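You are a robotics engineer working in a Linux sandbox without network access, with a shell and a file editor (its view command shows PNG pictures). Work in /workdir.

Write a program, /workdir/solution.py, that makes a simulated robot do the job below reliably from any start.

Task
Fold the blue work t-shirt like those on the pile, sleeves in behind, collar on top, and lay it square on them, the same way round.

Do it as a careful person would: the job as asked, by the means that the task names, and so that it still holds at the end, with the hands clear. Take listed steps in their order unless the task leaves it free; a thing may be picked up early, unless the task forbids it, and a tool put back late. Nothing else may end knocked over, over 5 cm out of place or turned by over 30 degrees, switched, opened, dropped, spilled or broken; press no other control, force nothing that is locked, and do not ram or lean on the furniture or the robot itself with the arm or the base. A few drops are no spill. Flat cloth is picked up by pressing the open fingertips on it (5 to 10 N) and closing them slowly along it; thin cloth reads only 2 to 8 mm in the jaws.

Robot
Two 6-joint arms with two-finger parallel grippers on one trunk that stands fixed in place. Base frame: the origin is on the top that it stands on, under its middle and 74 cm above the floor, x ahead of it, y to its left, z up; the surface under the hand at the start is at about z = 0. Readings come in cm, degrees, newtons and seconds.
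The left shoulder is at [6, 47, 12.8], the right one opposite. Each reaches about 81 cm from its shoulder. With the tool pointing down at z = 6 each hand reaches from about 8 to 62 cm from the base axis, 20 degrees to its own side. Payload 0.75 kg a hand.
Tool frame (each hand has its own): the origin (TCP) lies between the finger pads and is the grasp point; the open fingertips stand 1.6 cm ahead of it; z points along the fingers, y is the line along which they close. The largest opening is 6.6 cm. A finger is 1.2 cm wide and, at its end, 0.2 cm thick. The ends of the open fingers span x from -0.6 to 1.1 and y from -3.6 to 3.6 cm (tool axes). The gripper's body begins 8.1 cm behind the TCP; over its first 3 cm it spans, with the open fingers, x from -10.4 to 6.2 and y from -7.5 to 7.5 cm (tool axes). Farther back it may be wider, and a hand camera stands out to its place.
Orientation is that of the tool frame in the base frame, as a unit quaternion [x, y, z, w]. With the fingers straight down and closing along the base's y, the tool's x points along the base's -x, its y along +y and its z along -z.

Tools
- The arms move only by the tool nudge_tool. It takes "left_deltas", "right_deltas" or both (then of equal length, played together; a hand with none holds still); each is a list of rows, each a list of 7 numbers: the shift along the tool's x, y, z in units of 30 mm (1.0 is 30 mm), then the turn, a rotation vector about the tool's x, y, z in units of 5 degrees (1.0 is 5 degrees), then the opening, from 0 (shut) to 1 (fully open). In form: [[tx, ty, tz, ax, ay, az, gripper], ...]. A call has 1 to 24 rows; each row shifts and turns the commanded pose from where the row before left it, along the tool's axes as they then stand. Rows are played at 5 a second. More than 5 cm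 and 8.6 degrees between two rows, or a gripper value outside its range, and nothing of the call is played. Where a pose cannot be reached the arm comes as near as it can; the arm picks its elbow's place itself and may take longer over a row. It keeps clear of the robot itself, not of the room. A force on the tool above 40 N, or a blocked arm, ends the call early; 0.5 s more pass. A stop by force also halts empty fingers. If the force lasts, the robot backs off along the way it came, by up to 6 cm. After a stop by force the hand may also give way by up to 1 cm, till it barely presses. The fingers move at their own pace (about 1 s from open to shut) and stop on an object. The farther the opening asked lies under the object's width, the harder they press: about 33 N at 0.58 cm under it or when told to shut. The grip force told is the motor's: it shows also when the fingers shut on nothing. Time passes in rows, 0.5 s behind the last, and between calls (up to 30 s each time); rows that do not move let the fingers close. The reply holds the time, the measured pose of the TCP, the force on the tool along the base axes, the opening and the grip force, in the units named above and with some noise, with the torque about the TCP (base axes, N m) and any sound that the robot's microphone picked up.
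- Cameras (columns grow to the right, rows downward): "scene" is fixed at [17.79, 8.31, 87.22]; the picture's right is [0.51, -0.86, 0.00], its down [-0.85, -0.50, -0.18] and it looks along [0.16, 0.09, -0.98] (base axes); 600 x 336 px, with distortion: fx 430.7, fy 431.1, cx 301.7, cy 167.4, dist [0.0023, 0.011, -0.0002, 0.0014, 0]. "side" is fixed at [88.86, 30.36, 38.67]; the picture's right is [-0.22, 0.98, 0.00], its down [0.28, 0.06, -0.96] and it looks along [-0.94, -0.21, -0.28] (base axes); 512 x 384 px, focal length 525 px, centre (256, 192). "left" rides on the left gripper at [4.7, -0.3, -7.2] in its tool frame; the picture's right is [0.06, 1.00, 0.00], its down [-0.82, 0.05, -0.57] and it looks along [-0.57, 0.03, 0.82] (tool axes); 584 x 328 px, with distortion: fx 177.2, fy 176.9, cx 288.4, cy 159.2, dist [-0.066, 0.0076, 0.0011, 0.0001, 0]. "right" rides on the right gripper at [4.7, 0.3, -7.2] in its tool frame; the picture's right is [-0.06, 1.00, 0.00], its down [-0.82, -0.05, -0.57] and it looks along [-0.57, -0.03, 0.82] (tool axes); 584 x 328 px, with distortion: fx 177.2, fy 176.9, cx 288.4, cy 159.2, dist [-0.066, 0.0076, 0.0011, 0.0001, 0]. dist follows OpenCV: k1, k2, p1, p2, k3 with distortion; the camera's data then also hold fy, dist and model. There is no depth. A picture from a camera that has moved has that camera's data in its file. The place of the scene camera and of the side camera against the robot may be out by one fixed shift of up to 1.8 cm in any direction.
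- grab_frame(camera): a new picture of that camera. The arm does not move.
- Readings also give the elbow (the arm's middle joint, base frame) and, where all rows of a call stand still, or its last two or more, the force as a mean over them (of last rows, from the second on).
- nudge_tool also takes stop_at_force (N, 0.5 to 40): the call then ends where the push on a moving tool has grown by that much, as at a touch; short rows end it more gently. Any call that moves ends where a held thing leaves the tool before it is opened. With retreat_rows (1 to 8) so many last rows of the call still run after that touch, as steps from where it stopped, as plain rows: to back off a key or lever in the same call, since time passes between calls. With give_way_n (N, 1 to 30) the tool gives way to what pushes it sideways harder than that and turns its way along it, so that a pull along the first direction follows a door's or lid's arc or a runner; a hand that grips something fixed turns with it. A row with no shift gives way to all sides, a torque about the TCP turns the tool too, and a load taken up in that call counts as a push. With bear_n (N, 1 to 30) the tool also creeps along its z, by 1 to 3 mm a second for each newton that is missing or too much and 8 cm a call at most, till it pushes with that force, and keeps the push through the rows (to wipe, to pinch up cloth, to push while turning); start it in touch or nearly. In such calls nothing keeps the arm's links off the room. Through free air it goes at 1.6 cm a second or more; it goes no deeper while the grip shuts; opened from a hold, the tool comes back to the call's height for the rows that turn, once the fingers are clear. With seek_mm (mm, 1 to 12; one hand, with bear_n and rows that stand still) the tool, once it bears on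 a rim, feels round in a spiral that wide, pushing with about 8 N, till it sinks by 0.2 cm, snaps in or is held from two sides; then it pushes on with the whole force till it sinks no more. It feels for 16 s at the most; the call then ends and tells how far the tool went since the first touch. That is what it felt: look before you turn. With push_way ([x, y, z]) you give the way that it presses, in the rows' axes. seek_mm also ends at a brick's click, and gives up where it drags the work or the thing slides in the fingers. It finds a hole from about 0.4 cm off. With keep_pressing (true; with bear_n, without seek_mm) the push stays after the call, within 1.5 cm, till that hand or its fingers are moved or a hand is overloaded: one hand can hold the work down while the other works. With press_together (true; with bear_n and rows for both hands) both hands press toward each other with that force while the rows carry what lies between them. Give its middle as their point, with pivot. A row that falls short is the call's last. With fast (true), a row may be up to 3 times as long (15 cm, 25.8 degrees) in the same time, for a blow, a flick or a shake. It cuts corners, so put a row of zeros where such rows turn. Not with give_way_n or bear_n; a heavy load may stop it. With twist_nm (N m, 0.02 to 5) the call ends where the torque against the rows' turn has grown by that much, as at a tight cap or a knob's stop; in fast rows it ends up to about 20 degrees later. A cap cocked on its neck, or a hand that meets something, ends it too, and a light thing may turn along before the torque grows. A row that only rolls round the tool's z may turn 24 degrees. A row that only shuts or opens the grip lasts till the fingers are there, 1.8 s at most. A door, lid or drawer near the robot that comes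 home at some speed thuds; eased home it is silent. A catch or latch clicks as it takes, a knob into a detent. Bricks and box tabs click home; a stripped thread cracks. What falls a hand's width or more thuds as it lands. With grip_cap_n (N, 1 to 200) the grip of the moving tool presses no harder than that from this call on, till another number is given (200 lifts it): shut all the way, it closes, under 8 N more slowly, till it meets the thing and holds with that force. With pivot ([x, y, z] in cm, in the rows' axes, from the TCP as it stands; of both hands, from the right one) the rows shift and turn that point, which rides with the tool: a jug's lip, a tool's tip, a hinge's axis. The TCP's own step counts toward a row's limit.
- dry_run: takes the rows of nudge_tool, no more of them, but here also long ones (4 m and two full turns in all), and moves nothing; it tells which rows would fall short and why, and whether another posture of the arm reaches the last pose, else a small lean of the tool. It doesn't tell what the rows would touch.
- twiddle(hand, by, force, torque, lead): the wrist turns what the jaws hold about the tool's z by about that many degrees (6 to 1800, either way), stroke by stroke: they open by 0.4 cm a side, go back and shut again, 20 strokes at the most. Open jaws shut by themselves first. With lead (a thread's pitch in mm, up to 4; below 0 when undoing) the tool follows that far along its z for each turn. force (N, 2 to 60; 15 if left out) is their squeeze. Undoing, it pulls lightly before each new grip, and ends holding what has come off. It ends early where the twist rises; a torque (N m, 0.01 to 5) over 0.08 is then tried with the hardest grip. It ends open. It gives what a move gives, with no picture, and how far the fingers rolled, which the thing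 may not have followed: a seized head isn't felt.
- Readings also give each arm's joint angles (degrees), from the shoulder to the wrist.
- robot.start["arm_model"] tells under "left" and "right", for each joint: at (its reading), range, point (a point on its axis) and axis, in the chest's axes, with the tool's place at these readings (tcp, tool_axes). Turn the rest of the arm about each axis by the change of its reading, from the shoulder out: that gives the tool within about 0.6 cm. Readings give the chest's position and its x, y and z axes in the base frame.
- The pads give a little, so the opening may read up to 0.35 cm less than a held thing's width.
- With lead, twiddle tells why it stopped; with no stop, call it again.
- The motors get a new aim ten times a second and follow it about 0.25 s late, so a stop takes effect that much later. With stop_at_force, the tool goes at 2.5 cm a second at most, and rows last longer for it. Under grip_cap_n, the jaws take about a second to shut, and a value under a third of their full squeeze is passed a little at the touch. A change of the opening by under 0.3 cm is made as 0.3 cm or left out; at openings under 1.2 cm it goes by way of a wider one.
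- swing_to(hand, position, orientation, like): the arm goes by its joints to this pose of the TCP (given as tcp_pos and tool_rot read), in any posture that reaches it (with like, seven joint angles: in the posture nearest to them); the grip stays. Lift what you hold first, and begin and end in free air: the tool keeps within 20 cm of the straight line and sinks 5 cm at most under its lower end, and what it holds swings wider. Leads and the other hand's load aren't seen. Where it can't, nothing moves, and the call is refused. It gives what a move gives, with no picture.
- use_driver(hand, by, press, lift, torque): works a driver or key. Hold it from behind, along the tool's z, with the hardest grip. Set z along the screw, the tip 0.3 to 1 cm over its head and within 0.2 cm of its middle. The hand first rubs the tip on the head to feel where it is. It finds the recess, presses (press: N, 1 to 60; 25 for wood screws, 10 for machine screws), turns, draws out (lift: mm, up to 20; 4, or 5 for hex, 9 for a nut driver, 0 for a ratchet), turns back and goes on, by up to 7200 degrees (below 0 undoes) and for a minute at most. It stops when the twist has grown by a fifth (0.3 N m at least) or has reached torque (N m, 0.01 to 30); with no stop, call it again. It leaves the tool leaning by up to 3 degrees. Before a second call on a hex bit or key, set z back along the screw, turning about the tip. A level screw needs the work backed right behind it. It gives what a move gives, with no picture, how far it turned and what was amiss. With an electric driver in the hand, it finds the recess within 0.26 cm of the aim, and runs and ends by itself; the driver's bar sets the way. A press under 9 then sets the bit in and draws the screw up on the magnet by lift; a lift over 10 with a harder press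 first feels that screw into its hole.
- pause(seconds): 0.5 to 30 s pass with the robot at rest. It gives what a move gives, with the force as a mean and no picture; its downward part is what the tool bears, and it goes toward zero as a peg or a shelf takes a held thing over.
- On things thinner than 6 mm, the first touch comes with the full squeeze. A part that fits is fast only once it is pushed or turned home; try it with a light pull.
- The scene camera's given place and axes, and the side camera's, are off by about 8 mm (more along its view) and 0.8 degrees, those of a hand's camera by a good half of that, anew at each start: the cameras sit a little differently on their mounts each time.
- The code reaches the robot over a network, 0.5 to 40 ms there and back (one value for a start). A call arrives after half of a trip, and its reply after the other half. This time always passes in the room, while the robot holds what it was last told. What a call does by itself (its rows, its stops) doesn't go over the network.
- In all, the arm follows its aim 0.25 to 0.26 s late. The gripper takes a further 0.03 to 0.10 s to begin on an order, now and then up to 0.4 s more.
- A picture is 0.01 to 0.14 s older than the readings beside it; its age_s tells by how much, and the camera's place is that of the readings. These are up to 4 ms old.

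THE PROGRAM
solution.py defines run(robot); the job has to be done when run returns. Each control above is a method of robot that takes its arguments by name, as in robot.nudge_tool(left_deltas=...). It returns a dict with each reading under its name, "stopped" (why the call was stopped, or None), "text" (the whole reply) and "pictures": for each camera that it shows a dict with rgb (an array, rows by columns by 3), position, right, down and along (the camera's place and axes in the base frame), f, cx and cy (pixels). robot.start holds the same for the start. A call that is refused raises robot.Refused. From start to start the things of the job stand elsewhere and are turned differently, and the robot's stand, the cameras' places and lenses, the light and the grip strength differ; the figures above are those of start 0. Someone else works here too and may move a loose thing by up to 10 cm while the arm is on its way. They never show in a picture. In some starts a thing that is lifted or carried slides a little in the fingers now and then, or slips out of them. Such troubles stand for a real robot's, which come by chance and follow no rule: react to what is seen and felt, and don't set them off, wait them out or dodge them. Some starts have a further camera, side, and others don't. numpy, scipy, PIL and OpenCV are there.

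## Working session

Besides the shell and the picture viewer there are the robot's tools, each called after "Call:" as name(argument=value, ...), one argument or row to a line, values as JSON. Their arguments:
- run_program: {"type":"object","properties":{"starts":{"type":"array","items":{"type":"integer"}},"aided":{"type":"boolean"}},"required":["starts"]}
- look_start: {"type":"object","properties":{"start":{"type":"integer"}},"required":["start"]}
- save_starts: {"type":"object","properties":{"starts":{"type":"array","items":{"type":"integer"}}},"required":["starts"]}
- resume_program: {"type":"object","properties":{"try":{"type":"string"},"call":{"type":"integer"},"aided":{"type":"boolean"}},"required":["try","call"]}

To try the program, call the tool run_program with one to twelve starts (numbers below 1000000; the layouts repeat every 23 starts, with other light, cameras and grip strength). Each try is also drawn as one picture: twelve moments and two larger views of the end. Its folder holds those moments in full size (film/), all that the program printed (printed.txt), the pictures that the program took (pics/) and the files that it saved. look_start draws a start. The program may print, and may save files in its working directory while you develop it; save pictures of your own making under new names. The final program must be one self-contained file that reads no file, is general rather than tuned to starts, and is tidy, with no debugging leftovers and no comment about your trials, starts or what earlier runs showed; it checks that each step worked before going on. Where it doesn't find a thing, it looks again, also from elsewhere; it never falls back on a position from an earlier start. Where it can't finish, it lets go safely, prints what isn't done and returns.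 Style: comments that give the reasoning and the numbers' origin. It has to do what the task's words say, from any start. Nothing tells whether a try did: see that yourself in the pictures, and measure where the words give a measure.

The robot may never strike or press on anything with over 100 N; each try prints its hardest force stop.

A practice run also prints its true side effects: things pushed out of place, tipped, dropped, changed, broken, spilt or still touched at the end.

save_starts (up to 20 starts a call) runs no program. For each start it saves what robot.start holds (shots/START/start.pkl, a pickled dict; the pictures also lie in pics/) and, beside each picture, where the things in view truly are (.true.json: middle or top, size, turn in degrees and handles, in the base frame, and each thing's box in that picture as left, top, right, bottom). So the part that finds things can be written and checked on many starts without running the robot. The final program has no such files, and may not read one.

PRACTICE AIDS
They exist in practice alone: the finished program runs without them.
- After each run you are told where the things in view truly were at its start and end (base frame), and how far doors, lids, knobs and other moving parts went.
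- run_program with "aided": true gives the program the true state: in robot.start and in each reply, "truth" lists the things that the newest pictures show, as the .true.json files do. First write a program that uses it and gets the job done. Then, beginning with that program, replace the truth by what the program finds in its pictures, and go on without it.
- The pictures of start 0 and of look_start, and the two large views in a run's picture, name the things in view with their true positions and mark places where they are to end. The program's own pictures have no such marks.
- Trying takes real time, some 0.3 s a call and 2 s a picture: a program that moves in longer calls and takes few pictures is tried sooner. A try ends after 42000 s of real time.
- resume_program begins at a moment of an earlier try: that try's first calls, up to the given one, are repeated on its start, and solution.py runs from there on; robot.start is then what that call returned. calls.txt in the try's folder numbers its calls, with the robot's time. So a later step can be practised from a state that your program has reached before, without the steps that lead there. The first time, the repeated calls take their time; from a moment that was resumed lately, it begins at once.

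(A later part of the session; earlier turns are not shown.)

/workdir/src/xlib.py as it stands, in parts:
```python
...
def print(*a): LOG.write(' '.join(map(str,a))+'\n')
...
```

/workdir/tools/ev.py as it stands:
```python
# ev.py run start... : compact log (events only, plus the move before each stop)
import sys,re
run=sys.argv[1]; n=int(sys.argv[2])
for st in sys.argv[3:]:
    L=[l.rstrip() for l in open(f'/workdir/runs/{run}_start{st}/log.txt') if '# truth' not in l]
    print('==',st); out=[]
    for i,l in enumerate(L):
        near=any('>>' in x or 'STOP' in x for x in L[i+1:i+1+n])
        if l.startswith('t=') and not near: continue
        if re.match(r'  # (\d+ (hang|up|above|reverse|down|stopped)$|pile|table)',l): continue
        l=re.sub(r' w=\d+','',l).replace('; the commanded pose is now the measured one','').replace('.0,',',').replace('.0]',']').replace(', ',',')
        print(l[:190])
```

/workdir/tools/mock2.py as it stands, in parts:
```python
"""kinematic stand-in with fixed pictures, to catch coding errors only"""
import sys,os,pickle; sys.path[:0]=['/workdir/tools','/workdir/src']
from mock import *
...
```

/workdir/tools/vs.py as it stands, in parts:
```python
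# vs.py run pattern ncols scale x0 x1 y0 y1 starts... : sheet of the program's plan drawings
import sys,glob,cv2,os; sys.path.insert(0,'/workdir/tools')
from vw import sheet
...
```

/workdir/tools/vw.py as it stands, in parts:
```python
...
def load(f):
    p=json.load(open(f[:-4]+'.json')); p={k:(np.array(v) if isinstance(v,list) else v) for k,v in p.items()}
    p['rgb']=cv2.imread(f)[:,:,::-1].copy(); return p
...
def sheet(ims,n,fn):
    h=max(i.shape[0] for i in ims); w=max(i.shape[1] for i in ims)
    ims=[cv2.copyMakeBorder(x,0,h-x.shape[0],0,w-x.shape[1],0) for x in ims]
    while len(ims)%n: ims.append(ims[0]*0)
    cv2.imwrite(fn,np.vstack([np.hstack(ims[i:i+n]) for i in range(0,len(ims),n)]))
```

View /workdir/out/b.png

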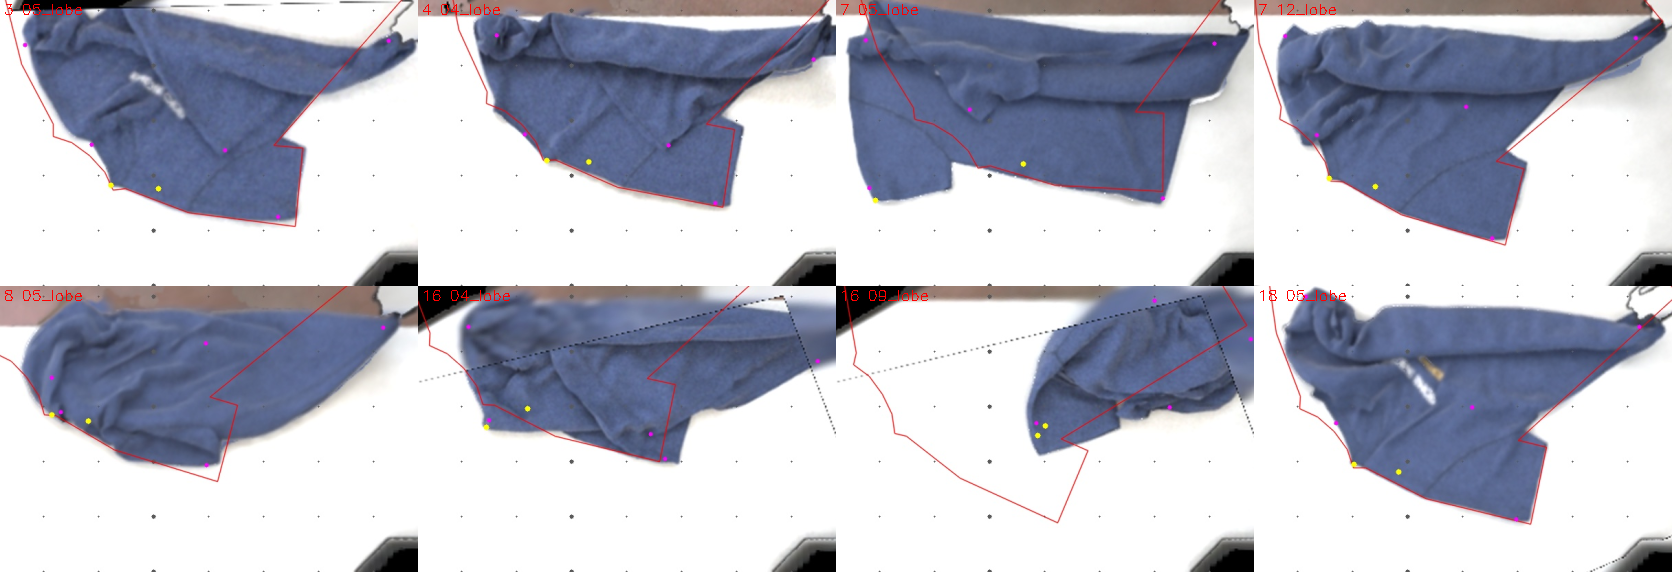

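View /workdir/out/a.png

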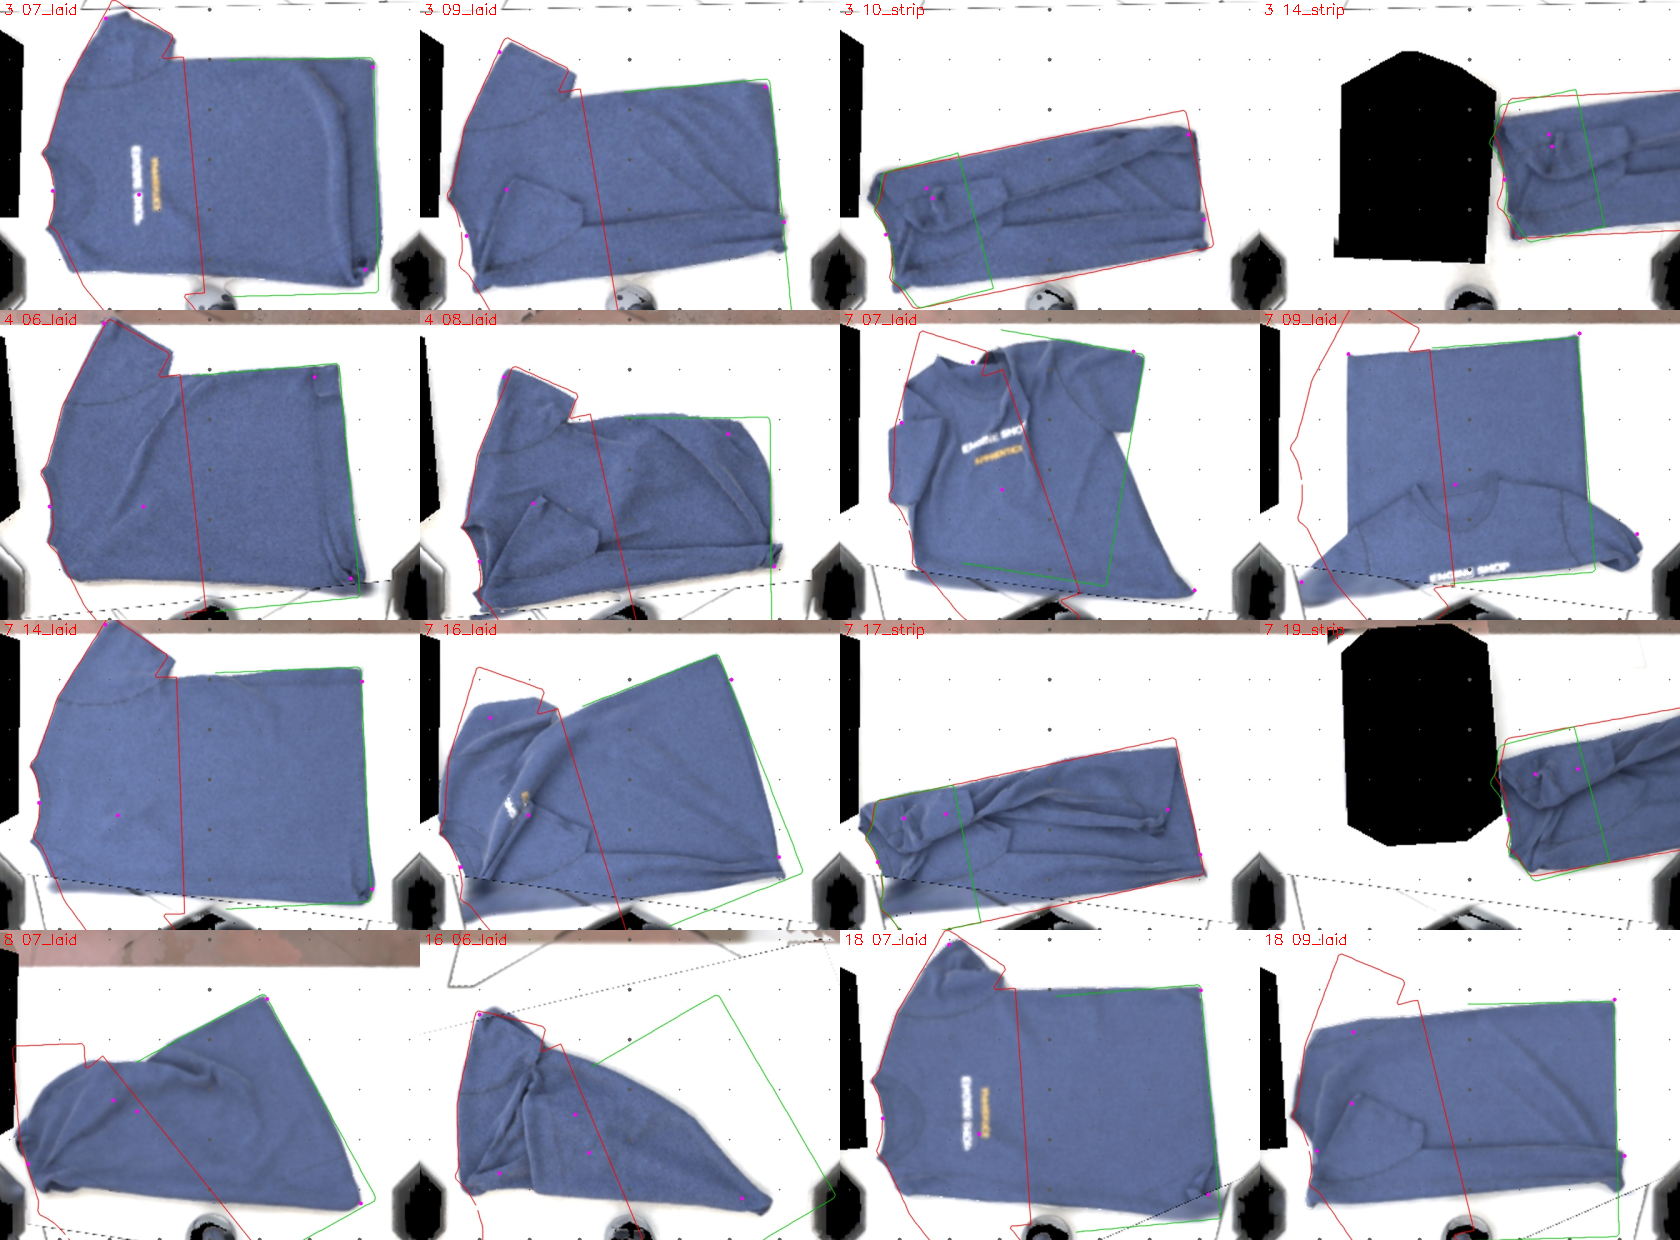

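```bash
cd /workdir; cat > tools/lk.py <<'E'
import pickle,glob,re,sys; sys.path[:0]=['/workdir/tools','/workdir/src']
from vw import *
def looks(run,st):
    d=f'/workdir/runs/{run}_start{st}'; L=pickle.load(open(d+'/looks.pkl','rb'))
    fs=sorted((f for f in glob.glob(d+'/pics/*.png') if not f.split('/')[-1].startswith('000')),key=lambda f:int(f.split('/')[-1].split('_')[0])); i=0
    for l in L:
        l['files']=dict(zip(l['cams'],fs[i:i+len(l['cams'])])); i+=len(l['cams'])
    return L
if __name__=='__main__':
    # lk.py run tags cams ncols width [crop l,t,r,b fractions] starts
    run,tags,cams,n,w,crop=sys.argv[1],sys.argv[2].split(','),sys.argv[3].split(','),int(sys.argv[4]),int(sys.argv[5]),list(map(float,sys.argv[6].split(','))); ims=[]
    for st in sys.argv[7:]:
        for c in cams:
            for k,l in enumerate(looks(run,st)):
                if l['tag'] in tags and c in l['files']:
                    im=cv2.imread(l['files'][c]); H,W=im.shape[:2]; im=im[int(crop[1]*H):int(crop[3]*H),int(crop[0]*W):int(crop[2]*W)]
                    im=np.clip(im*(200/np.percentile(im,97)),0,255).astype(np.uint8)
                    im=cv2.resize(im,(w,int(w*im.shape[0]/im.shape[1])),interpolation=cv2.INTER_AREA); cv2.putText(im,f"{st} {k} {l['tag']}",(3,14),0,.5,(0,0,255),1); ims.append(im)
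    print(len(ims)); sheet(ims,n,'/workdir/out/a.png')
E
python tools/lk.py 010 up,above,reverse,down,done,stopped side,scene 4 420 0,0,1,1 3 7; python tools/ev.py 010 1 3 7 | grep -v "heap\|handed\|tail\|lobe"
```

```text
15
== 3
  # span 72.2
  # span 59.6
  # 7 laid {'top': [24.16,32.87,5.26],'hem': [25.44,31.62,1.22],'shares': [0.95,0.98],'yellow': 12.31} area 2922 dots []
  # span 60.5
  # 9 laid {'top': [15.69,35.41,9.67],'hem': [16.62,34.49,5.37],'shares': [0.87,0.98],'yellow': 0.0} area 2433 dots []
  # 9 over {} area 2433 dots [[46.2,25.8],[44,-26.3]]
  # 10 strip {'pose': [12.98,33.52,11.74],'shares': [0.6,0.49]} area 1648 dots []
  # 14 strip {'pose': [28.01,-5.05,2.76],'shares': [0.47,0.55]} area 1452 dots []
  # 19 done {} area 1071 dots []
== 7
  # span 70.9
  # span 58.6
  # 7 laid {'top': [17.73,29.86,19.21],'hem': [40.49,48.9,-9.47],'shares': [0.63,0.85],'yellow': 11.88} area 2343 dots []
  # span 62.6
  # 9 laid {'top': [27.21,35.21,6.03],'hem': [27.98,41.4,4.35],'shares': [0.01,0.98],'yellow': 0.0} area 2366 dots []
  # span 71.8
  # span 64.3
  # 14 laid {'top': [25.74,35.66,2.08],'hem': [26.07,33.62,2.56],'shares': [0.98,0.98],'yellow': 111.75} area 3006 dots []
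  # span 63.0
  # 16 laid {'top': [12.72,35.96,17.06],'hem': [9.51,34.21,21.4],'shares': [0.63,0.98],'yellow': 1.0} area 2586 dots []
  # 16 over {} area 2586 dots [[41.9,30.2],[52.6,-16.7]]
  # 17 strip {'pose': [11.1,35.46,12.07],'shares': [0.69,0.5]} area 1643 dots []
  # 19 strip {'pose': [23.7,-6.09,10],'shares': [0.6,0.57]} area 1547 dots []
t=237.9 n=12 P[53.7,21.3,36.8,-218.4] t41 e[-18.5,-1.1,18.3] F[-4,3,-9] o0.28 N[55,0.7,36.8,-86.3] t74 e[-16.6,-1.2,17.2] F[0,-0,4] o0.24
    >> ['left hand out of reach,approached as far as the arm can: row 5 (row 5: joint 6 at its end (1 is at the shoulder); short by 2.2 cm and 3.0 degrees)']
STOPPED a row fell short
```

View /workdir/out/a.png

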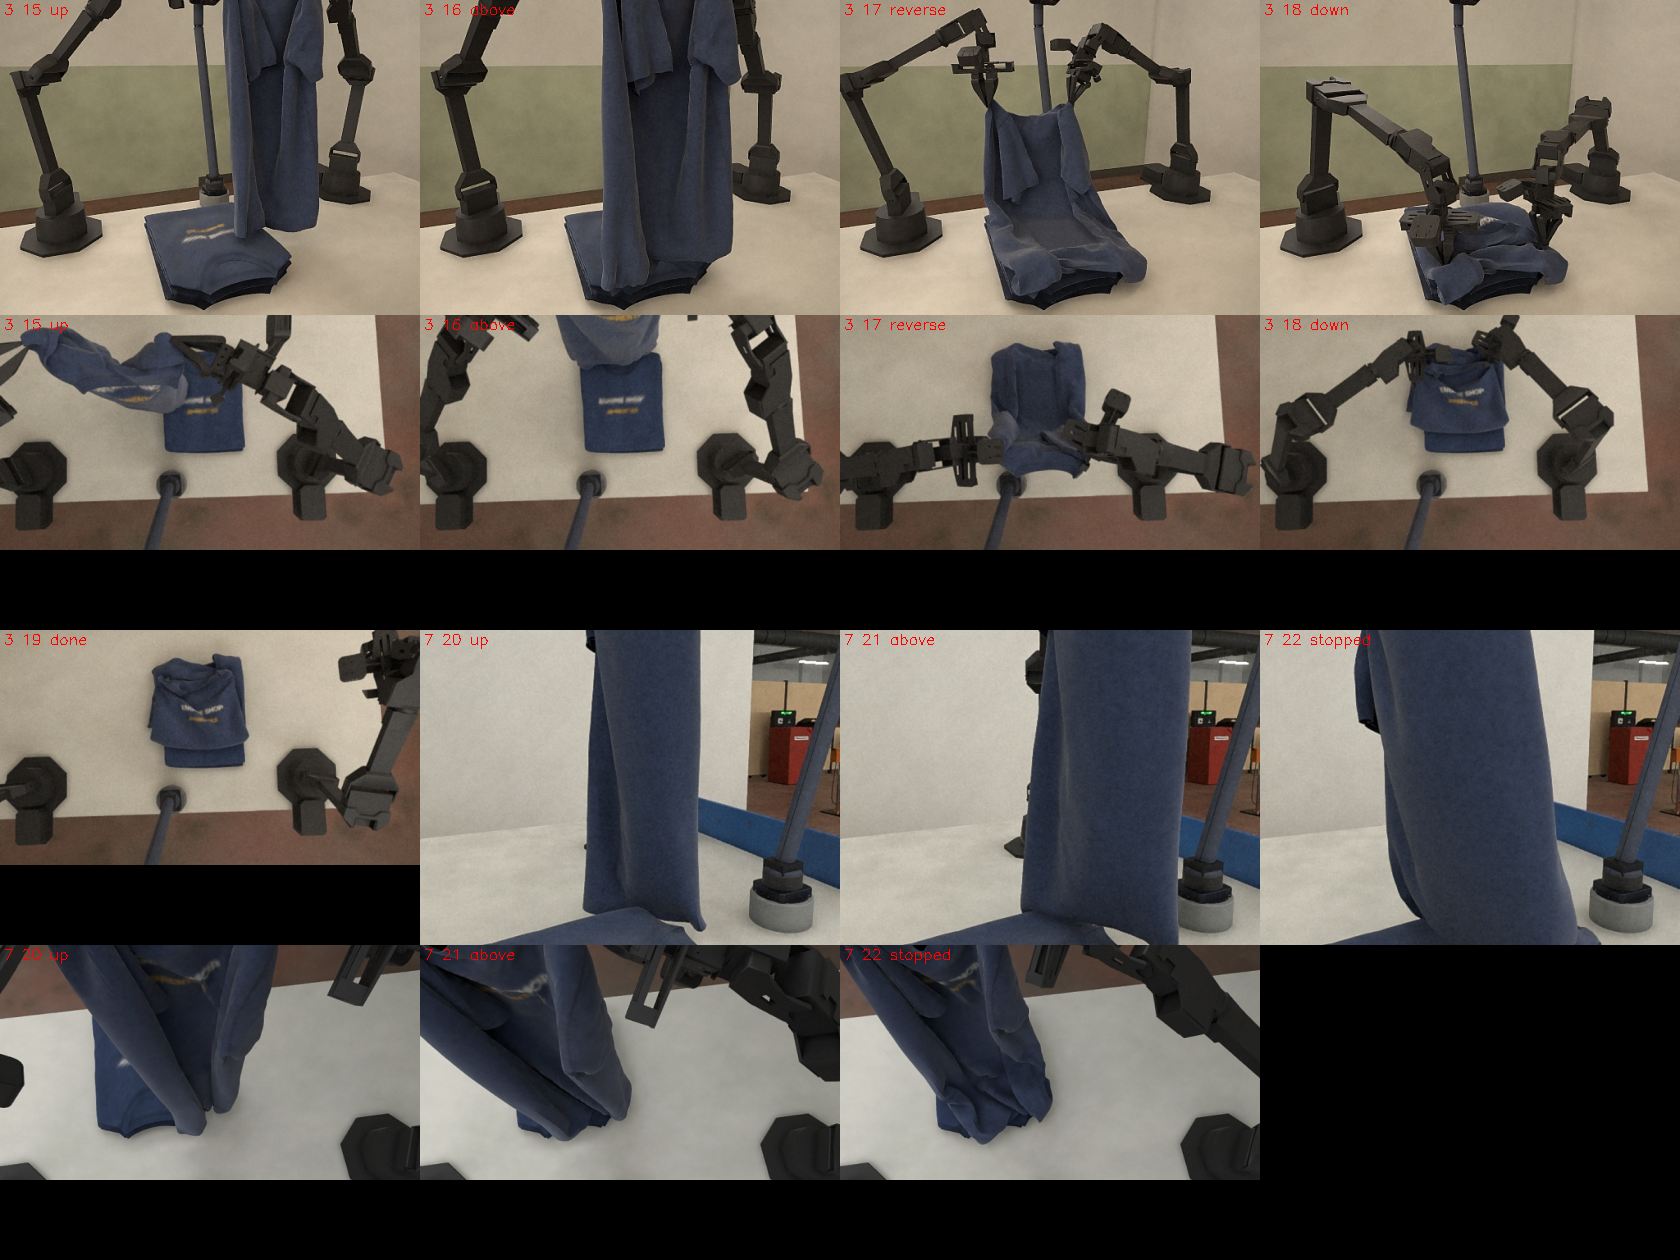

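```bash
cd /workdir; python - <<'E'
import cv2,sys; sys.path.insert(0,'tools')
from vw import sheet
ims=[]
for f in ('3/v09_over','3/v10_strip','7/v16_over','7/v17_strip'):
    s,n=f.split('/'); ims.append(cv2.imread(f'runs/010_start{s}/{n}.jpg')[(82-58)*8:(82+2)*8,(100-42)*8:(100+38)*8])
sheet(ims,2,'out/a.png')
E
grep -A7 " over " runs/010_start3/log.txt | grep "^t=" | cut -c1-200; grep -B4 -A2 "# 8 hang" runs/010_start3/log.txt | grep "^t=" | cut -c1-200;  grep -A3 "# 14 strip" runs/010_start3/log.txt | grep "^t=" | cut -c1-200; grep -h " lobe " runs/010_start*/log.txt | grep -o "share': [0-9.]*" | tr '\n' ' '
```

```text
t=97.1 w=904 n=15 P[46.2, 25.8, 1.0, 7.5] t0 e[0.5, 0.1, 0.7] F[-1.0, 1.0, 8.0] o0.34 N[44.0, -26.3, 1.0, 5.4] t0 e[0.4, 0.7, 0.9] F[4.0, 4.0, 14.0] o0.38
t=100.0 w=933 n=12 P[19.0, 22.2, 2.7, 7.5] t0 e[0.4, -0.1, 0.1] F[2.0, -2.0, 5.0] o0.34 N[34.5, -27.6, 2.7, 5.4] t0 e[0.3, 0.1, 0.0] F[4.0, 3.0, 3.0] o0.35
t=102.0 w=953 n=7 P[19.0, 22.2, 14.7, 7.5] t0 e[0.1, 0.2, -0.9] F[-1.0, 0.0, -6.0] o2.93 N[34.5, -27.6, 14.7, 5.4] t0 e[0.0, -0.2, -0.9] F[2.0, 1.0, -6.0] o2.95
t=104.1 w=954 n=8 P[30.0, 50.0, 40.0, -90.0] t4 e[-0.1, -0.0, -0.3] F[-6.0, -1.0, -11.0] o6.59 N[30.0, -50.0, 40.0, 90.0] t4 e[-0.1, 0.1, -0.3] F[-6.0, 1.0, -7.0] o6.59
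t=113.6 w=1025 n=15 N[25.6, -27.2, 1.0, 101.7] t0 e[0.6, 0.5, 0.8] F[-3.0, -1.0, 20.0] o0.28
t=77.1 w=719 n=1 P[50.0, 31.1, 52.0, 0.0] t62 e[0.2, -0.9, -0.7] F[8.0, -5.0, 5.0] o0.34 N[50.0, -31.1, 52.0, 0.0] t62 e[0.5, 0.9, -1.2] F[4.0, 4.0, -2.0] o0.27
t=78.7 w=739 n=5 P[61.0, 30.3, 53.0, 0.0] t83 e[-0.2, -0.6, -0.6] F[-15.0, 3.0, -12.0] o0.34 N[61.0, -30.3, 53.0, 0.0] t83 e[-0.1, 0.5, -0.7] F[-13.0, -3.0, -11.0] o0.27
t=83.1 w=805 n=19 P[5.5, 30.3, 2.2, 0.0] t0 e[0.5, -0.3, 0.0] F[2.0, -3.0, 9.0] o0.32 N[11.5, -30.3, 2.2, 0.0] t0 e[0.5, 0.3, 0.0] F[4.0, 6.0, 4.0] o0.27
t=85.0 w=823 n=7 P[5.5, 30.3, 14.2, 0.0] t0 e[0.3, 0.4, -0.9] F[1.0, 1.0, -6.0] o2.93 N[11.5, -30.3, 14.2, 0.0] t0 e[0.2, -0.2, -0.5] F[1.0, 1.0, -5.0] o2.95
t=155.2 w=1219 n=18 P[38.9, -8.0, 1.1, -44.1] t15 e[0.4, -0.2, 0.4] F[0.0, -1.0, 8.0] o0.34 N[15.8, -12.9, 1.0, 11.9] t0 e[0.5, 0.7, 1.0] F[0.0, -2.0, 19.0] o0.35
t=160.6 w=1270 n=24 P[26.5, 10.1, 66.0, 31.6] t94 e[-0.2, -0.9, -0.8] F[4.0, -8.0, 10.0] o0.28 N[25.5, -14.1, 66.0, 87.7] t89 e[-0.1, 0.2, -0.4] F[1.0, 1.0, 4.0] o0.27
share': 0.64 share': 0.01 share': 0.96 share': 0.92 share': 0.95 share': 0.84 share': 0.97 share': 0.85 
```

View /workdir/out/a.png

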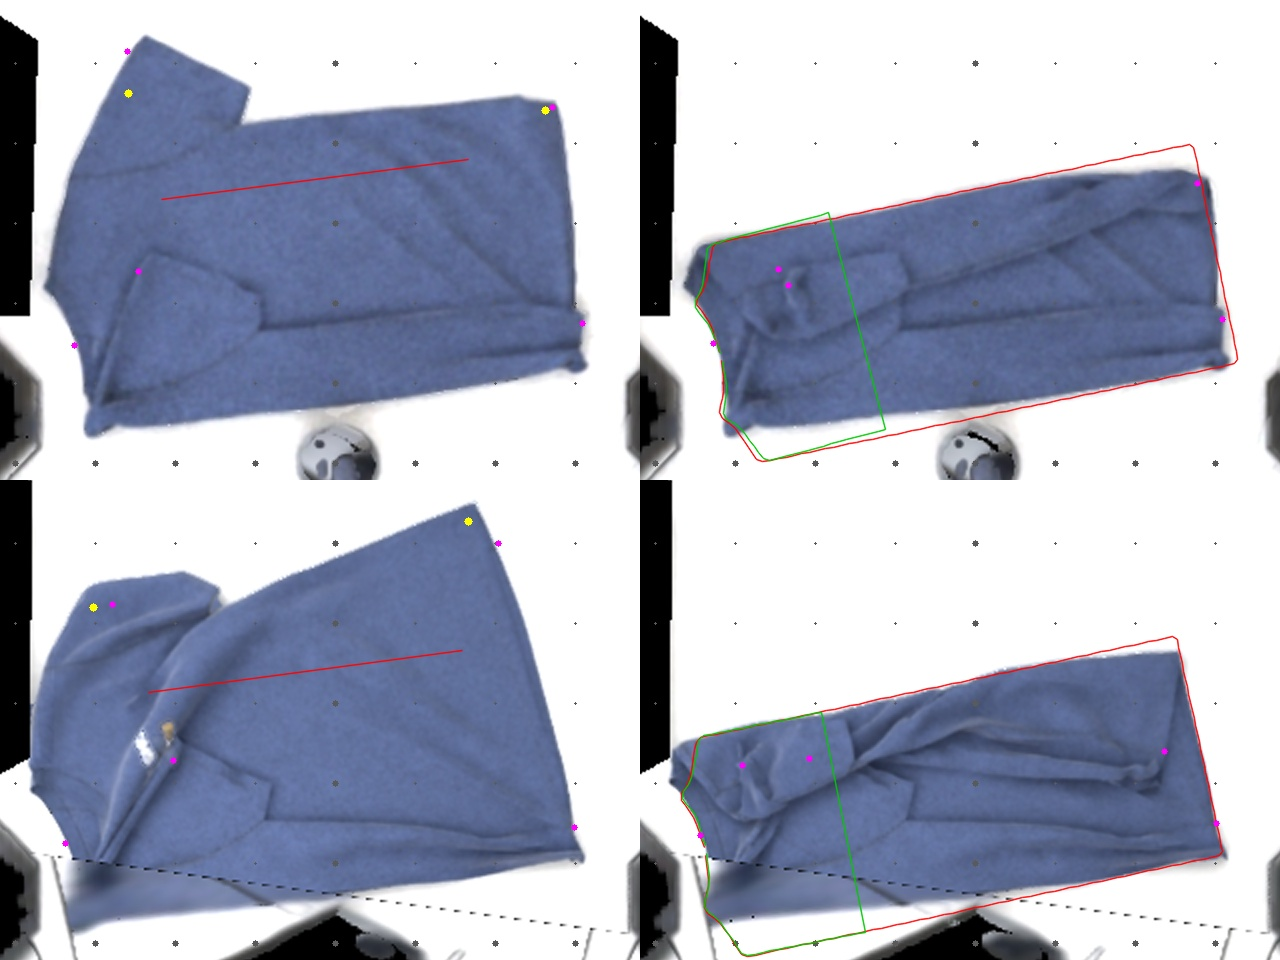

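```bash
cd /workdir; ls; ls runs | tail -20; wc -l src/*.py tools/*.py; cat src/job.py
```

```text
out
pics
runs
shots
solution.py
src
start0
tools
009_start14
009_start16
009_start3
009_start4
009_start6
009_start7
009_start8
009_start9
010_start0
010_start11
010_start12
010_start13
010_start14
010_start16
010_start18
010_start3
010_start4
010_start7
010_start8
010_start9
  140 src/arms.py
   42 src/dbg.py
  310 src/job.py
  128 src/motion.py
  151 src/sight.py
  146 src/vision.py
   98 src/xlib.py
   12 tools/ev.py
   13 tools/lay.py
    5 tools/lg.py
   19 tools/lk.py
   30 tools/mock.py
   23 tools/mock2.py
   14 tools/ov.py
   21 tools/ov2.py
   26 tools/ov3.py
   14 tools/sh.py
   20 tools/t_pile.py
   17 tools/t_reg.py
    9 tools/t_tip.py
   12 tools/vs.py
   27 tools/vw.py
 1277 total
from arms import *

LOOKOUT = {h: [30, 50 * SIGN[h], 40, -90 * SIGN[h], 0, 1] for h in BOTH}
INSET = 1.9
FOLD_TOP = np.array([HALF_FOLDED, 3.7])

def protrusions(plan):
    """Tips of the cloth's outline, the sharpest first: (place, direction into the cloth)."""
    around = np.where(plan.cloth, cv2.GaussianBlur(plan.cloth.astype(np.float32), (0, 0), 4 * PX), 9)
    tips = []
    for _ in range(4):
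        tip = GRID[np.unravel_index(around.argmin(), around.shape)]
        tips.append((tip, inward(plan, tip)))
        around[np.linalg.norm(GRID - tip, axis=-1) < 8] = 9
    return tips

def inward(plan, tip):
    return unit(GRID[plan.cloth & (np.linalg.norm(GRID - tip, axis=-1) < 4)].mean(0) - tip)

def extreme(plan, direction, around=None, radius=None):
    points = GRID[plan.cloth]
    if around is not None:
        points = points[np.linalg.norm(points - around, axis=1) < radius]
    if len(points) < 20:
        raise Stopped('no cloth where it should lie')
    tip = points[(points @ unit(direction)).argmax()]
    return tip, inward(plan, tip)

def at_tip(tip, into):
    return (*(tip + (INSET + .3) * into), angle(into) + 90)

class Job:
    def __init__(s, robot):
        s.robot, s.arms = robot, Arms(robot)
        s.table = s.pile = s.scene = None

    def views(s, hands=BOTH):
        a = s.arms
        if any(np.abs(a.pose[h] - LOOKOUT[h]).max() > 1 for h in hands):
            a.go({h: LOOKOUT[h] for h in hands}, step=13)
        cameras = ['scene'] + [a.name[h] for h in hands]
        replies = [s.robot.grab_frame(camera=c) for c in cameras]
        remember(s, replies)  # DBG
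        views = [View(r['pictures'][c], a.side) for r, c in zip(replies, cameras)]
        if s.scene is None:
            s.table = register(views, np.array([SCENE_SPREAD] + [HAND_SPREAD] * len(hands)))
            s.scene = views[0]
        else:
            views[0].pos, views[0].axes = s.scene.pos, s.scene.axes
            if hands:
                register(views[1:], np.array([HAND_SPREAD] * len(hands)), s.table)
        return views

    def look(s, hands=BOTH, hanging=False):
        return Plan(s.views(hands), s.table, pile=s.pile, hanging=hanging)

    def survey(s):
        s.arms.go({h: [None, None, max(28, s.arms.pose[h][2])] for h in BOTH})
        views = s.views()
        s.pile, cover = find_pile(views, s.table)
        if s.pile[1] < 0:
            s.arms.swap()
            s.scene.mirror()
            s.table, s.pile = s.table[[0, 1, 3, 2]], s.pile * [1, -1, -1] + [0, 0, 180]
        s.home = s.pile.copy()
        s.square = 90. if wrap(s.pile[2]) > 0 else -90.
        log('  # table', rr(s.table), 'pile', rr(s.pile), cover)  # DBG

    def see_pile(s, guess, top=PILE_TOP):
        views = s.views()
        s.pile, cover = find_pile(views, s.table, guess, top)
        if s.pile is None:
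            s.pile = guess
        log('  # pile', rr(s.pile), 'wanted', rr(guess), round(cover, 2))  # DBG
        return views

    def push_pile(s, shift, turn, lengthwise):
        a, pile = s.arms, s.pile
        way = unit(turned(shift, -pile[2]))
        axis = int(lengthwise)
        normal = np.eye(2)[axis] * np.sign(way[axis])
        depth = (HALF_FOLDED + .1 if not lengthwise else 17.7 if way[1] > 0 else 16.5) + .9
        turn = np.clip(wrap(turn), *np.array([-.5, .5]) * np.linalg.norm(shift))
        aside = 170 * np.radians(turn) / np.linalg.norm(shift) * np.array([way[1], -way[0]])
        touch = aside - way * (depth + aside @ normal) / (way @ normal)
        end = pile + [*shift, turn]
        start, stop = placed(pile, touch - 2.8 * normal), placed(end, touch)
        twist = a.twist_for(P, (start + stop) / 2, pile[2] + 90 - 90 * axis, 0)
        a.go({P: [*start, 16, twist, 0, 1]}, {P: [*start, 3.6]}, ease=58.5)
        a.go({P: [*placed(pile, touch)]}, {P: [*stop, 3.6, twist + turn]}, {'rows': 1}, step=2.8, ease=58.5)
        a.go({P: [*placed(end, touch - 3 * normal), 4]}, {P: [None, None, 20]}, {P: LOOKOUT[P]}, ease=58.5)
        return end

    def slide_pile(s, goal, tolerance, top=PILE_TOP):
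        for _ in range(6):
            shift = goal[:2] - s.pile[:2]
            across, along = np.abs(turned(shift, -s.pile[2]))
            if max(across, along) < tolerance:
                return
            axis = heading(s.pile[2] + 90)
            passes_plate = across > 5 and max(goal[1], s.pile[1]) > 27 and min(goal[1], s.pile[1]) < 66
            if passes_plate and s.pile[0] < 35.5:
                shift, lengthwise = axis * (37.3 - s.pile[0]) / axis[0], True
            elif passes_plate and goal[0] < 35.5:
                shift, lengthwise = np.array([36.5 - s.pile[0], shift[1]]), False
            elif min(across, along) < .4 * max(across, along):
                lengthwise = along > across
            else:
                lengthwise = shift[0] > 0
                shift = axis * (shift @ axis) if lengthwise else shift - axis * (shift @ axis)
            s.see_pile(s.push_pile(shift, goal[2] - s.pile[2], lengthwise), top)

    def make_room(s):
        if s.pile[1] < 49:
            end = np.nan_to_num(s.table[2], nan=99)
            s.slide_pile(np.array([37.3, min(53, end - 12), s.square]), 2.5)

    def pair(s, x, y, z, span):
        return {h: [np.broadcast_to(x, 2)[i], y + SIGN[h] * span / 2, z, None, 0] for i, h in enumerate(BOTH)}

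    def stretch(s, x, y, z, span, step, most):
        a = s.arms
        while True:
            reached = np.linalg.norm(a.at(P) - a.at(N))
            if span - reached > 2 or span >= most:
                log('  # span', round(reached, 1))  # DBG
                return reached
            span += step
            a.go(s.pair(x, y, z, span))

    def take_corner(s, attempt):
        a = s.arms
        plan = s.look()
        tip, into = protrusions(plan)[attempt % 3]
        if 'tee' in LOOKS[-1]['truth']:  # DBG
            K = [a.mirror(k)[:2] for k in LOOKS[-1]['truth']['tee']['own_corners'][:2]]  # DBG
            tip, into = min(protrusions(plan), key=lambda t: min(np.linalg.norm(t[0] - k) for k in K) + 3 * (not can_pinch(N, t[0], 30)))  # DBG
        note('heap', plan, dots=[tip, at_tip(tip, into)[:2]])  # DBG
        if not can_pinch(N, tip + 2 * into, 30):
            a.pinch({P: at_tip(tip, into)})
            a.go({P: [None, None, 24, None, 0]}, {P: [30, 4, 24, OUT]}, {P: [27, -6, 2.5, OUT]}, step=6)
            a.release([P])
            plan = s.look(hanging=True)
            tip, into = extreme(plan, [0, -1], [27, -6], 9)
            note('handed', plan, dots=[tip, at_tip(tip, into)[:2]])  # DBG
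        a.pinch({N: at_tip(tip, into)})

    def take_tail(s, holder):
        a, sign = s.arms, SIGN[holder]
        other = N if holder == P else P
        a.go({holder: [None, None, max(25, a.pose[holder][2]), None, 0]}, {holder: [26, 26 * sign, 79, OUT]}, {'rows': 1}, step=8)
        a.go({holder: [26, 3 * sign, 66, OUT]}, {holder: [30, 36 * sign, 50, OUT]}, step=5)
        plan = s.look([other], hanging=True)
        tip, into = extreme(plan, [0, -sign])
        note('tail', plan, dots=[tip, at_tip(tip, into)[:2]])  # DBG
        a.pinch({other: at_tip(tip, into)})
        way = s.pair(36, -6, 52, 52)
        a.go({other: [None, None, 15, None, 0]}, {h: way[h][:3] + [OUT, 0] for h in BOTH}, step=7)
        return s.stretch(36, -6, 52, 52, 4.5, 76)

    def take_shoulder(s, span):
        a = s.arms
        a.go(s.pair(28, -7, 47, span), {'rows': 1}, s.pair(53, -7, 9, span), step=4.9)
        a.release([P], up=6)
        plan = s.look([P], hanging=True)
        part = (SHIRT.u < 5) & (SHIRT.v < 34)
        pose = plan.search(SHIRT.points[part], SHIRT.normals[part], range(10, 70, 5), (np.array([-HALF_BODY, -LENGTH]), a.pose[N][:2], 12))
        pose, share = plan.fit_near(SHIRT, pose, -18, 6, 17)
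        if share > .6:
            place = (*spot(pose, -FOLD_TOP[0] + .7, FOLD_TOP[1] + INSET), pose[2] + 20)
        else:
            place = at_tip(*extreme(plan, [-1, .75]))
        note('lobe', plan, [placed(pose, SHIRT.corners)], [place[:2], extreme(plan, [-1, .75])[0]], pose=pose, share=share)  # DBG
        a.pinch({P: place})
        way = s.pair(46, -2, 54, 50)
        ways = [{P: [None, None, 15, None, 0]}]
        if ST % 2:  # DBG
            ways += [{P: [30, 8, 40, OUT], N: [40, -15, 12, OUT]}, {P: [30, 4, 66, OUT], N: [34, -12, 14, OUT]}, {'rows': 1}]  # DBG
        a.go(*ways, {h: way[h][:3] + [OUT, 0] for h in BOTH}, step=7)
        return s.stretch(46, -2, 54, 50, 4, 66)

    def lay(s, span, ends):
        a, y = s.arms, s.middle
        ends = np.array(ends)
        a.go(s.pair(61, y, 53, span), {'rows': 2}, step=5)
        snap(s, 'hang')  # DBG
        a.go(s.pair(58, y, 38, span), s.pair(ends + 22, y, 11, span), s.pair(ends + 5, y, 3, span), s.pair(ends, y, 2.2, span), step=4.9)
        a.release(BOTH)

    def far_side(s, plan):
        part = SHIRT.u > -10
        pose = plan.search(SHIRT.points[part], SHIRT.normals[part], range(-20, 31, 5), (np.zeros(2), np.array([22, 32]), 25))
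        pose, _ = plan.fit(SHIRT.points[part], SHIRT.normals[part], pose)
        return plan.fit_near(SHIRT, pose, 14, 4, 20), plan.fit_near(SHIRT, pose, 20, LENGTH, 22)

    def flip(s, top, hem):
        a = s.arms
        spots = {P: (*spot(top, FOLD_TOP[0], FOLD_TOP[1] + INSET), top[2]), N: (*spot(hem, HALF_FOLDED, LENGTH - INSET), hem[2])}
        if not all(can_pinch(h, np.array(spots[h][:2])) for h in BOTH):
            raise Stopped('the fold line is out of reach')
        a.pinch(spots)
        span = np.linalg.norm(a.pose[P][:2] - a.pose[N][:2])
        way = s.pair(50, s.middle, 52, span)
        a.go({h: [None, None, 14, None, 0] for h in BOTH}, {h: way[h][:3] + [0, 0] for h in BOTH}, step=6)
        s.lay(s.stretch(50, s.middle, 52, span, 2.5, 62), [5.5, 11.5])

    def fold_over(s, plan, top, hem):
        a = s.arms
        near = [plan.fit_near(STRIP, pose, -HALF_FOLDED, v, 12)[0] for pose, v in ((top, 14), (hem, LENGTH - 10))]
        ends = [spot(near[0], HALF_FOLDED, 14), spot(near[1], HALF_FOLDED, LENGTH - 10)]
        along = unit(ends[0] - ends[1])
        across = np.array([along[1], -along[0]])
        sleeve, _ = plan.fit_near(SHIRT, top, 28, 12, 14)
        picks = {P: spot(sleeve, *((33.5, 17.5) if ST % 4 < 2 else (29, 14.5))), N: spot(hem, HALF_BODY - INSET, LENGTH - INSET)}
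        if picks[P][0] > np.nan_to_num(s.table[0], nan=99) - 3:
            picks[P] = spot(sleeve, 28, 14)
        note('over', plan, [ends], list(picks.values()))  # DBG
        a.pinch({P: (*picks[P], sleeve[2] + 90), N: (*picks[N], hem[2] + 90)})
        ways = []
        for turn in np.radians(np.linspace(15, 180, 12)):
            way = {}
            for h, p in picks.items():
                radius = (p - ends[0]) @ across
                way[h] = [*(p - radius * across * (1 - np.cos(turn))), 1.5 + 1.2 * turn / np.pi + .75 * radius * np.sin(turn), None, 0]
            ways.append(way)
        a.go(*ways, step=4.9)
        a.release(BOTH)

    def fold_sides(s):
        s.middle = min(0., s.pile[1] - 51)
        for attempt in range(2):
            s.take_corner(attempt)
            span = s.take_tail(N)
            if span > 66:
                span = s.take_shoulder(span)
            s.lay(span, [11, 7])
            face_up = None
            for flips in range(4):
                plan = s.look()
                (top, top_share), (hem, hem_share) = s.far_side(plan)
                _, yellow = plan.ink(plan.distance < -2)
                note('laid', plan, [placed(top, SHIRT.points[SHIRT.v < 30]), placed(hem, SHIRT.points[SHIRT.v > 35])], top=top, hem=hem, shares=[top_share, hem_share], yellow=len(yellow) / PX**2)  # DBG
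                if min(top_share, hem_share) < .35:
                    break
                if face_up is False and flips:
                    return s.fold_over(plan, top, hem)
                face_up = bool(face_up) or len(yellow) > 2 * PX**2
                s.flip(top, hem)
                face_up = not face_up
        raise Stopped('the shirt does not lie flat')

    def find_strip(s, plan, collar):
        pose = plan.search(STRIP.points, STRIP.normals, range(-15, 31, 5), (np.zeros(2), np.array(collar), 20))
        pose, share = plan.fit(STRIP.points, STRIP.normals, pose)
        top, top_share = plan.fit_near(STRIP, pose, 0, 4, 20)
        note('strip', plan, [placed(pose, STRIP.points), placed(top, STRIP.points[STRIP.v < 20])], pose=pose, shares=[share, top_share])  # DBG
        return pose, top

    def pull_aside(s):
        a = s.arms
        pose, _ = s.find_strip(s.look(), [20, 32])
        grip = spot(pose, 0, LENGTH - 3)
        a.pinch({N: (*grip, pose[2])})
        a.go({N: [max(grip[0], 34), grip[1] - 10, 2.5, None, 0]}, {N: [37, -7 - (LENGTH - 3), 2.5]}, step=3.5)
        a.release([N])

    def stack(s):
        a = s.arms
        toward = s.square > 0
        s.slide_pile(np.array([36. if toward else 29.5, 11., s.square]), 2.)
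        views = s.see_pile(s.pile)
        _, top = s.find_strip(Plan(views, s.table, pile=s.pile), [26, -7])
        u, v = ((11.8, 5.2), (10, 5.5), (12.5, 4.8))[ST % 3]
        sides = {P: -1, N: 1} if toward else {P: 1, N: -1}
        picks = {h: spot(top, sides[h] * u, v) for h in BOTH}
        a.pinch({h: (*picks[h], top[2] + 90 * (ST % 3 < 2)) for h in BOTH}, gap=.6)
        held = angle(picks[P] - picks[N]) % 360
        twist = {h: a.pose[h][3] for h in BOTH}
        final = 90 + wrap(s.pile[2] - s.square)
        def pair(middle, z, turn):
            return {h: [*(middle + SIGN[h] * (u + .3) * heading(turn)), z, twist[h] + wrap(turn - held), 0] for h in BOTH}
        def over(from_collar, z):
            return pair(spot(s.pile, 0, from_collar - FOLDED_LENGTH / 2), PILE_TOP + z, final)
        middle, hang = (picks[P] + picks[N]) / 2, LENGTH - v
        hem = 2 * FOLDED_LENGTH - LENGTH + 1
        a.go(pair(middle, 10, held), pair(middle - [0, 4], 36, held), pair(np.array([24, -6]), 62, held + wrap(final - held) / 3), pair(np.array([26, -2]), 66, final), {'rows': 2}, step=4.5)
        snap(s, 'up')  # DBG
        a.go(over(hem, hang + .5), {'rows': 4}, step=3)
        snap(s, 'above')  # DBG
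        a.go(over(FOLDED_LENGTH, FOLDED_LENGTH - v + 1), step=3.5)
        snap(s, 'reverse')  # DBG
        a.go(over(v + 3, 5.5), over(v, 3), step=3.5)
        snap(s, 'down')  # DBG
        a.release(BOTH)
        plan = Plan(s.views(), s.table, PILE_TOP + 1)
        note('done', plan, [placed(s.pile, PILE.points)])  # DBG

def run(robot):
    job = Job(robot)
    try:
        job.survey()
        job.make_room()
        job.fold_sides()
        job.pull_aside()
        job.stack()
        job.slide_pile(job.home, 1.8, PILE_TOP + 1)
    except Stopped as why:
        log('STOPPED', why)  # DBG
        snap(job, 'stopped')  # DBG
        print('Not done:', why)
```

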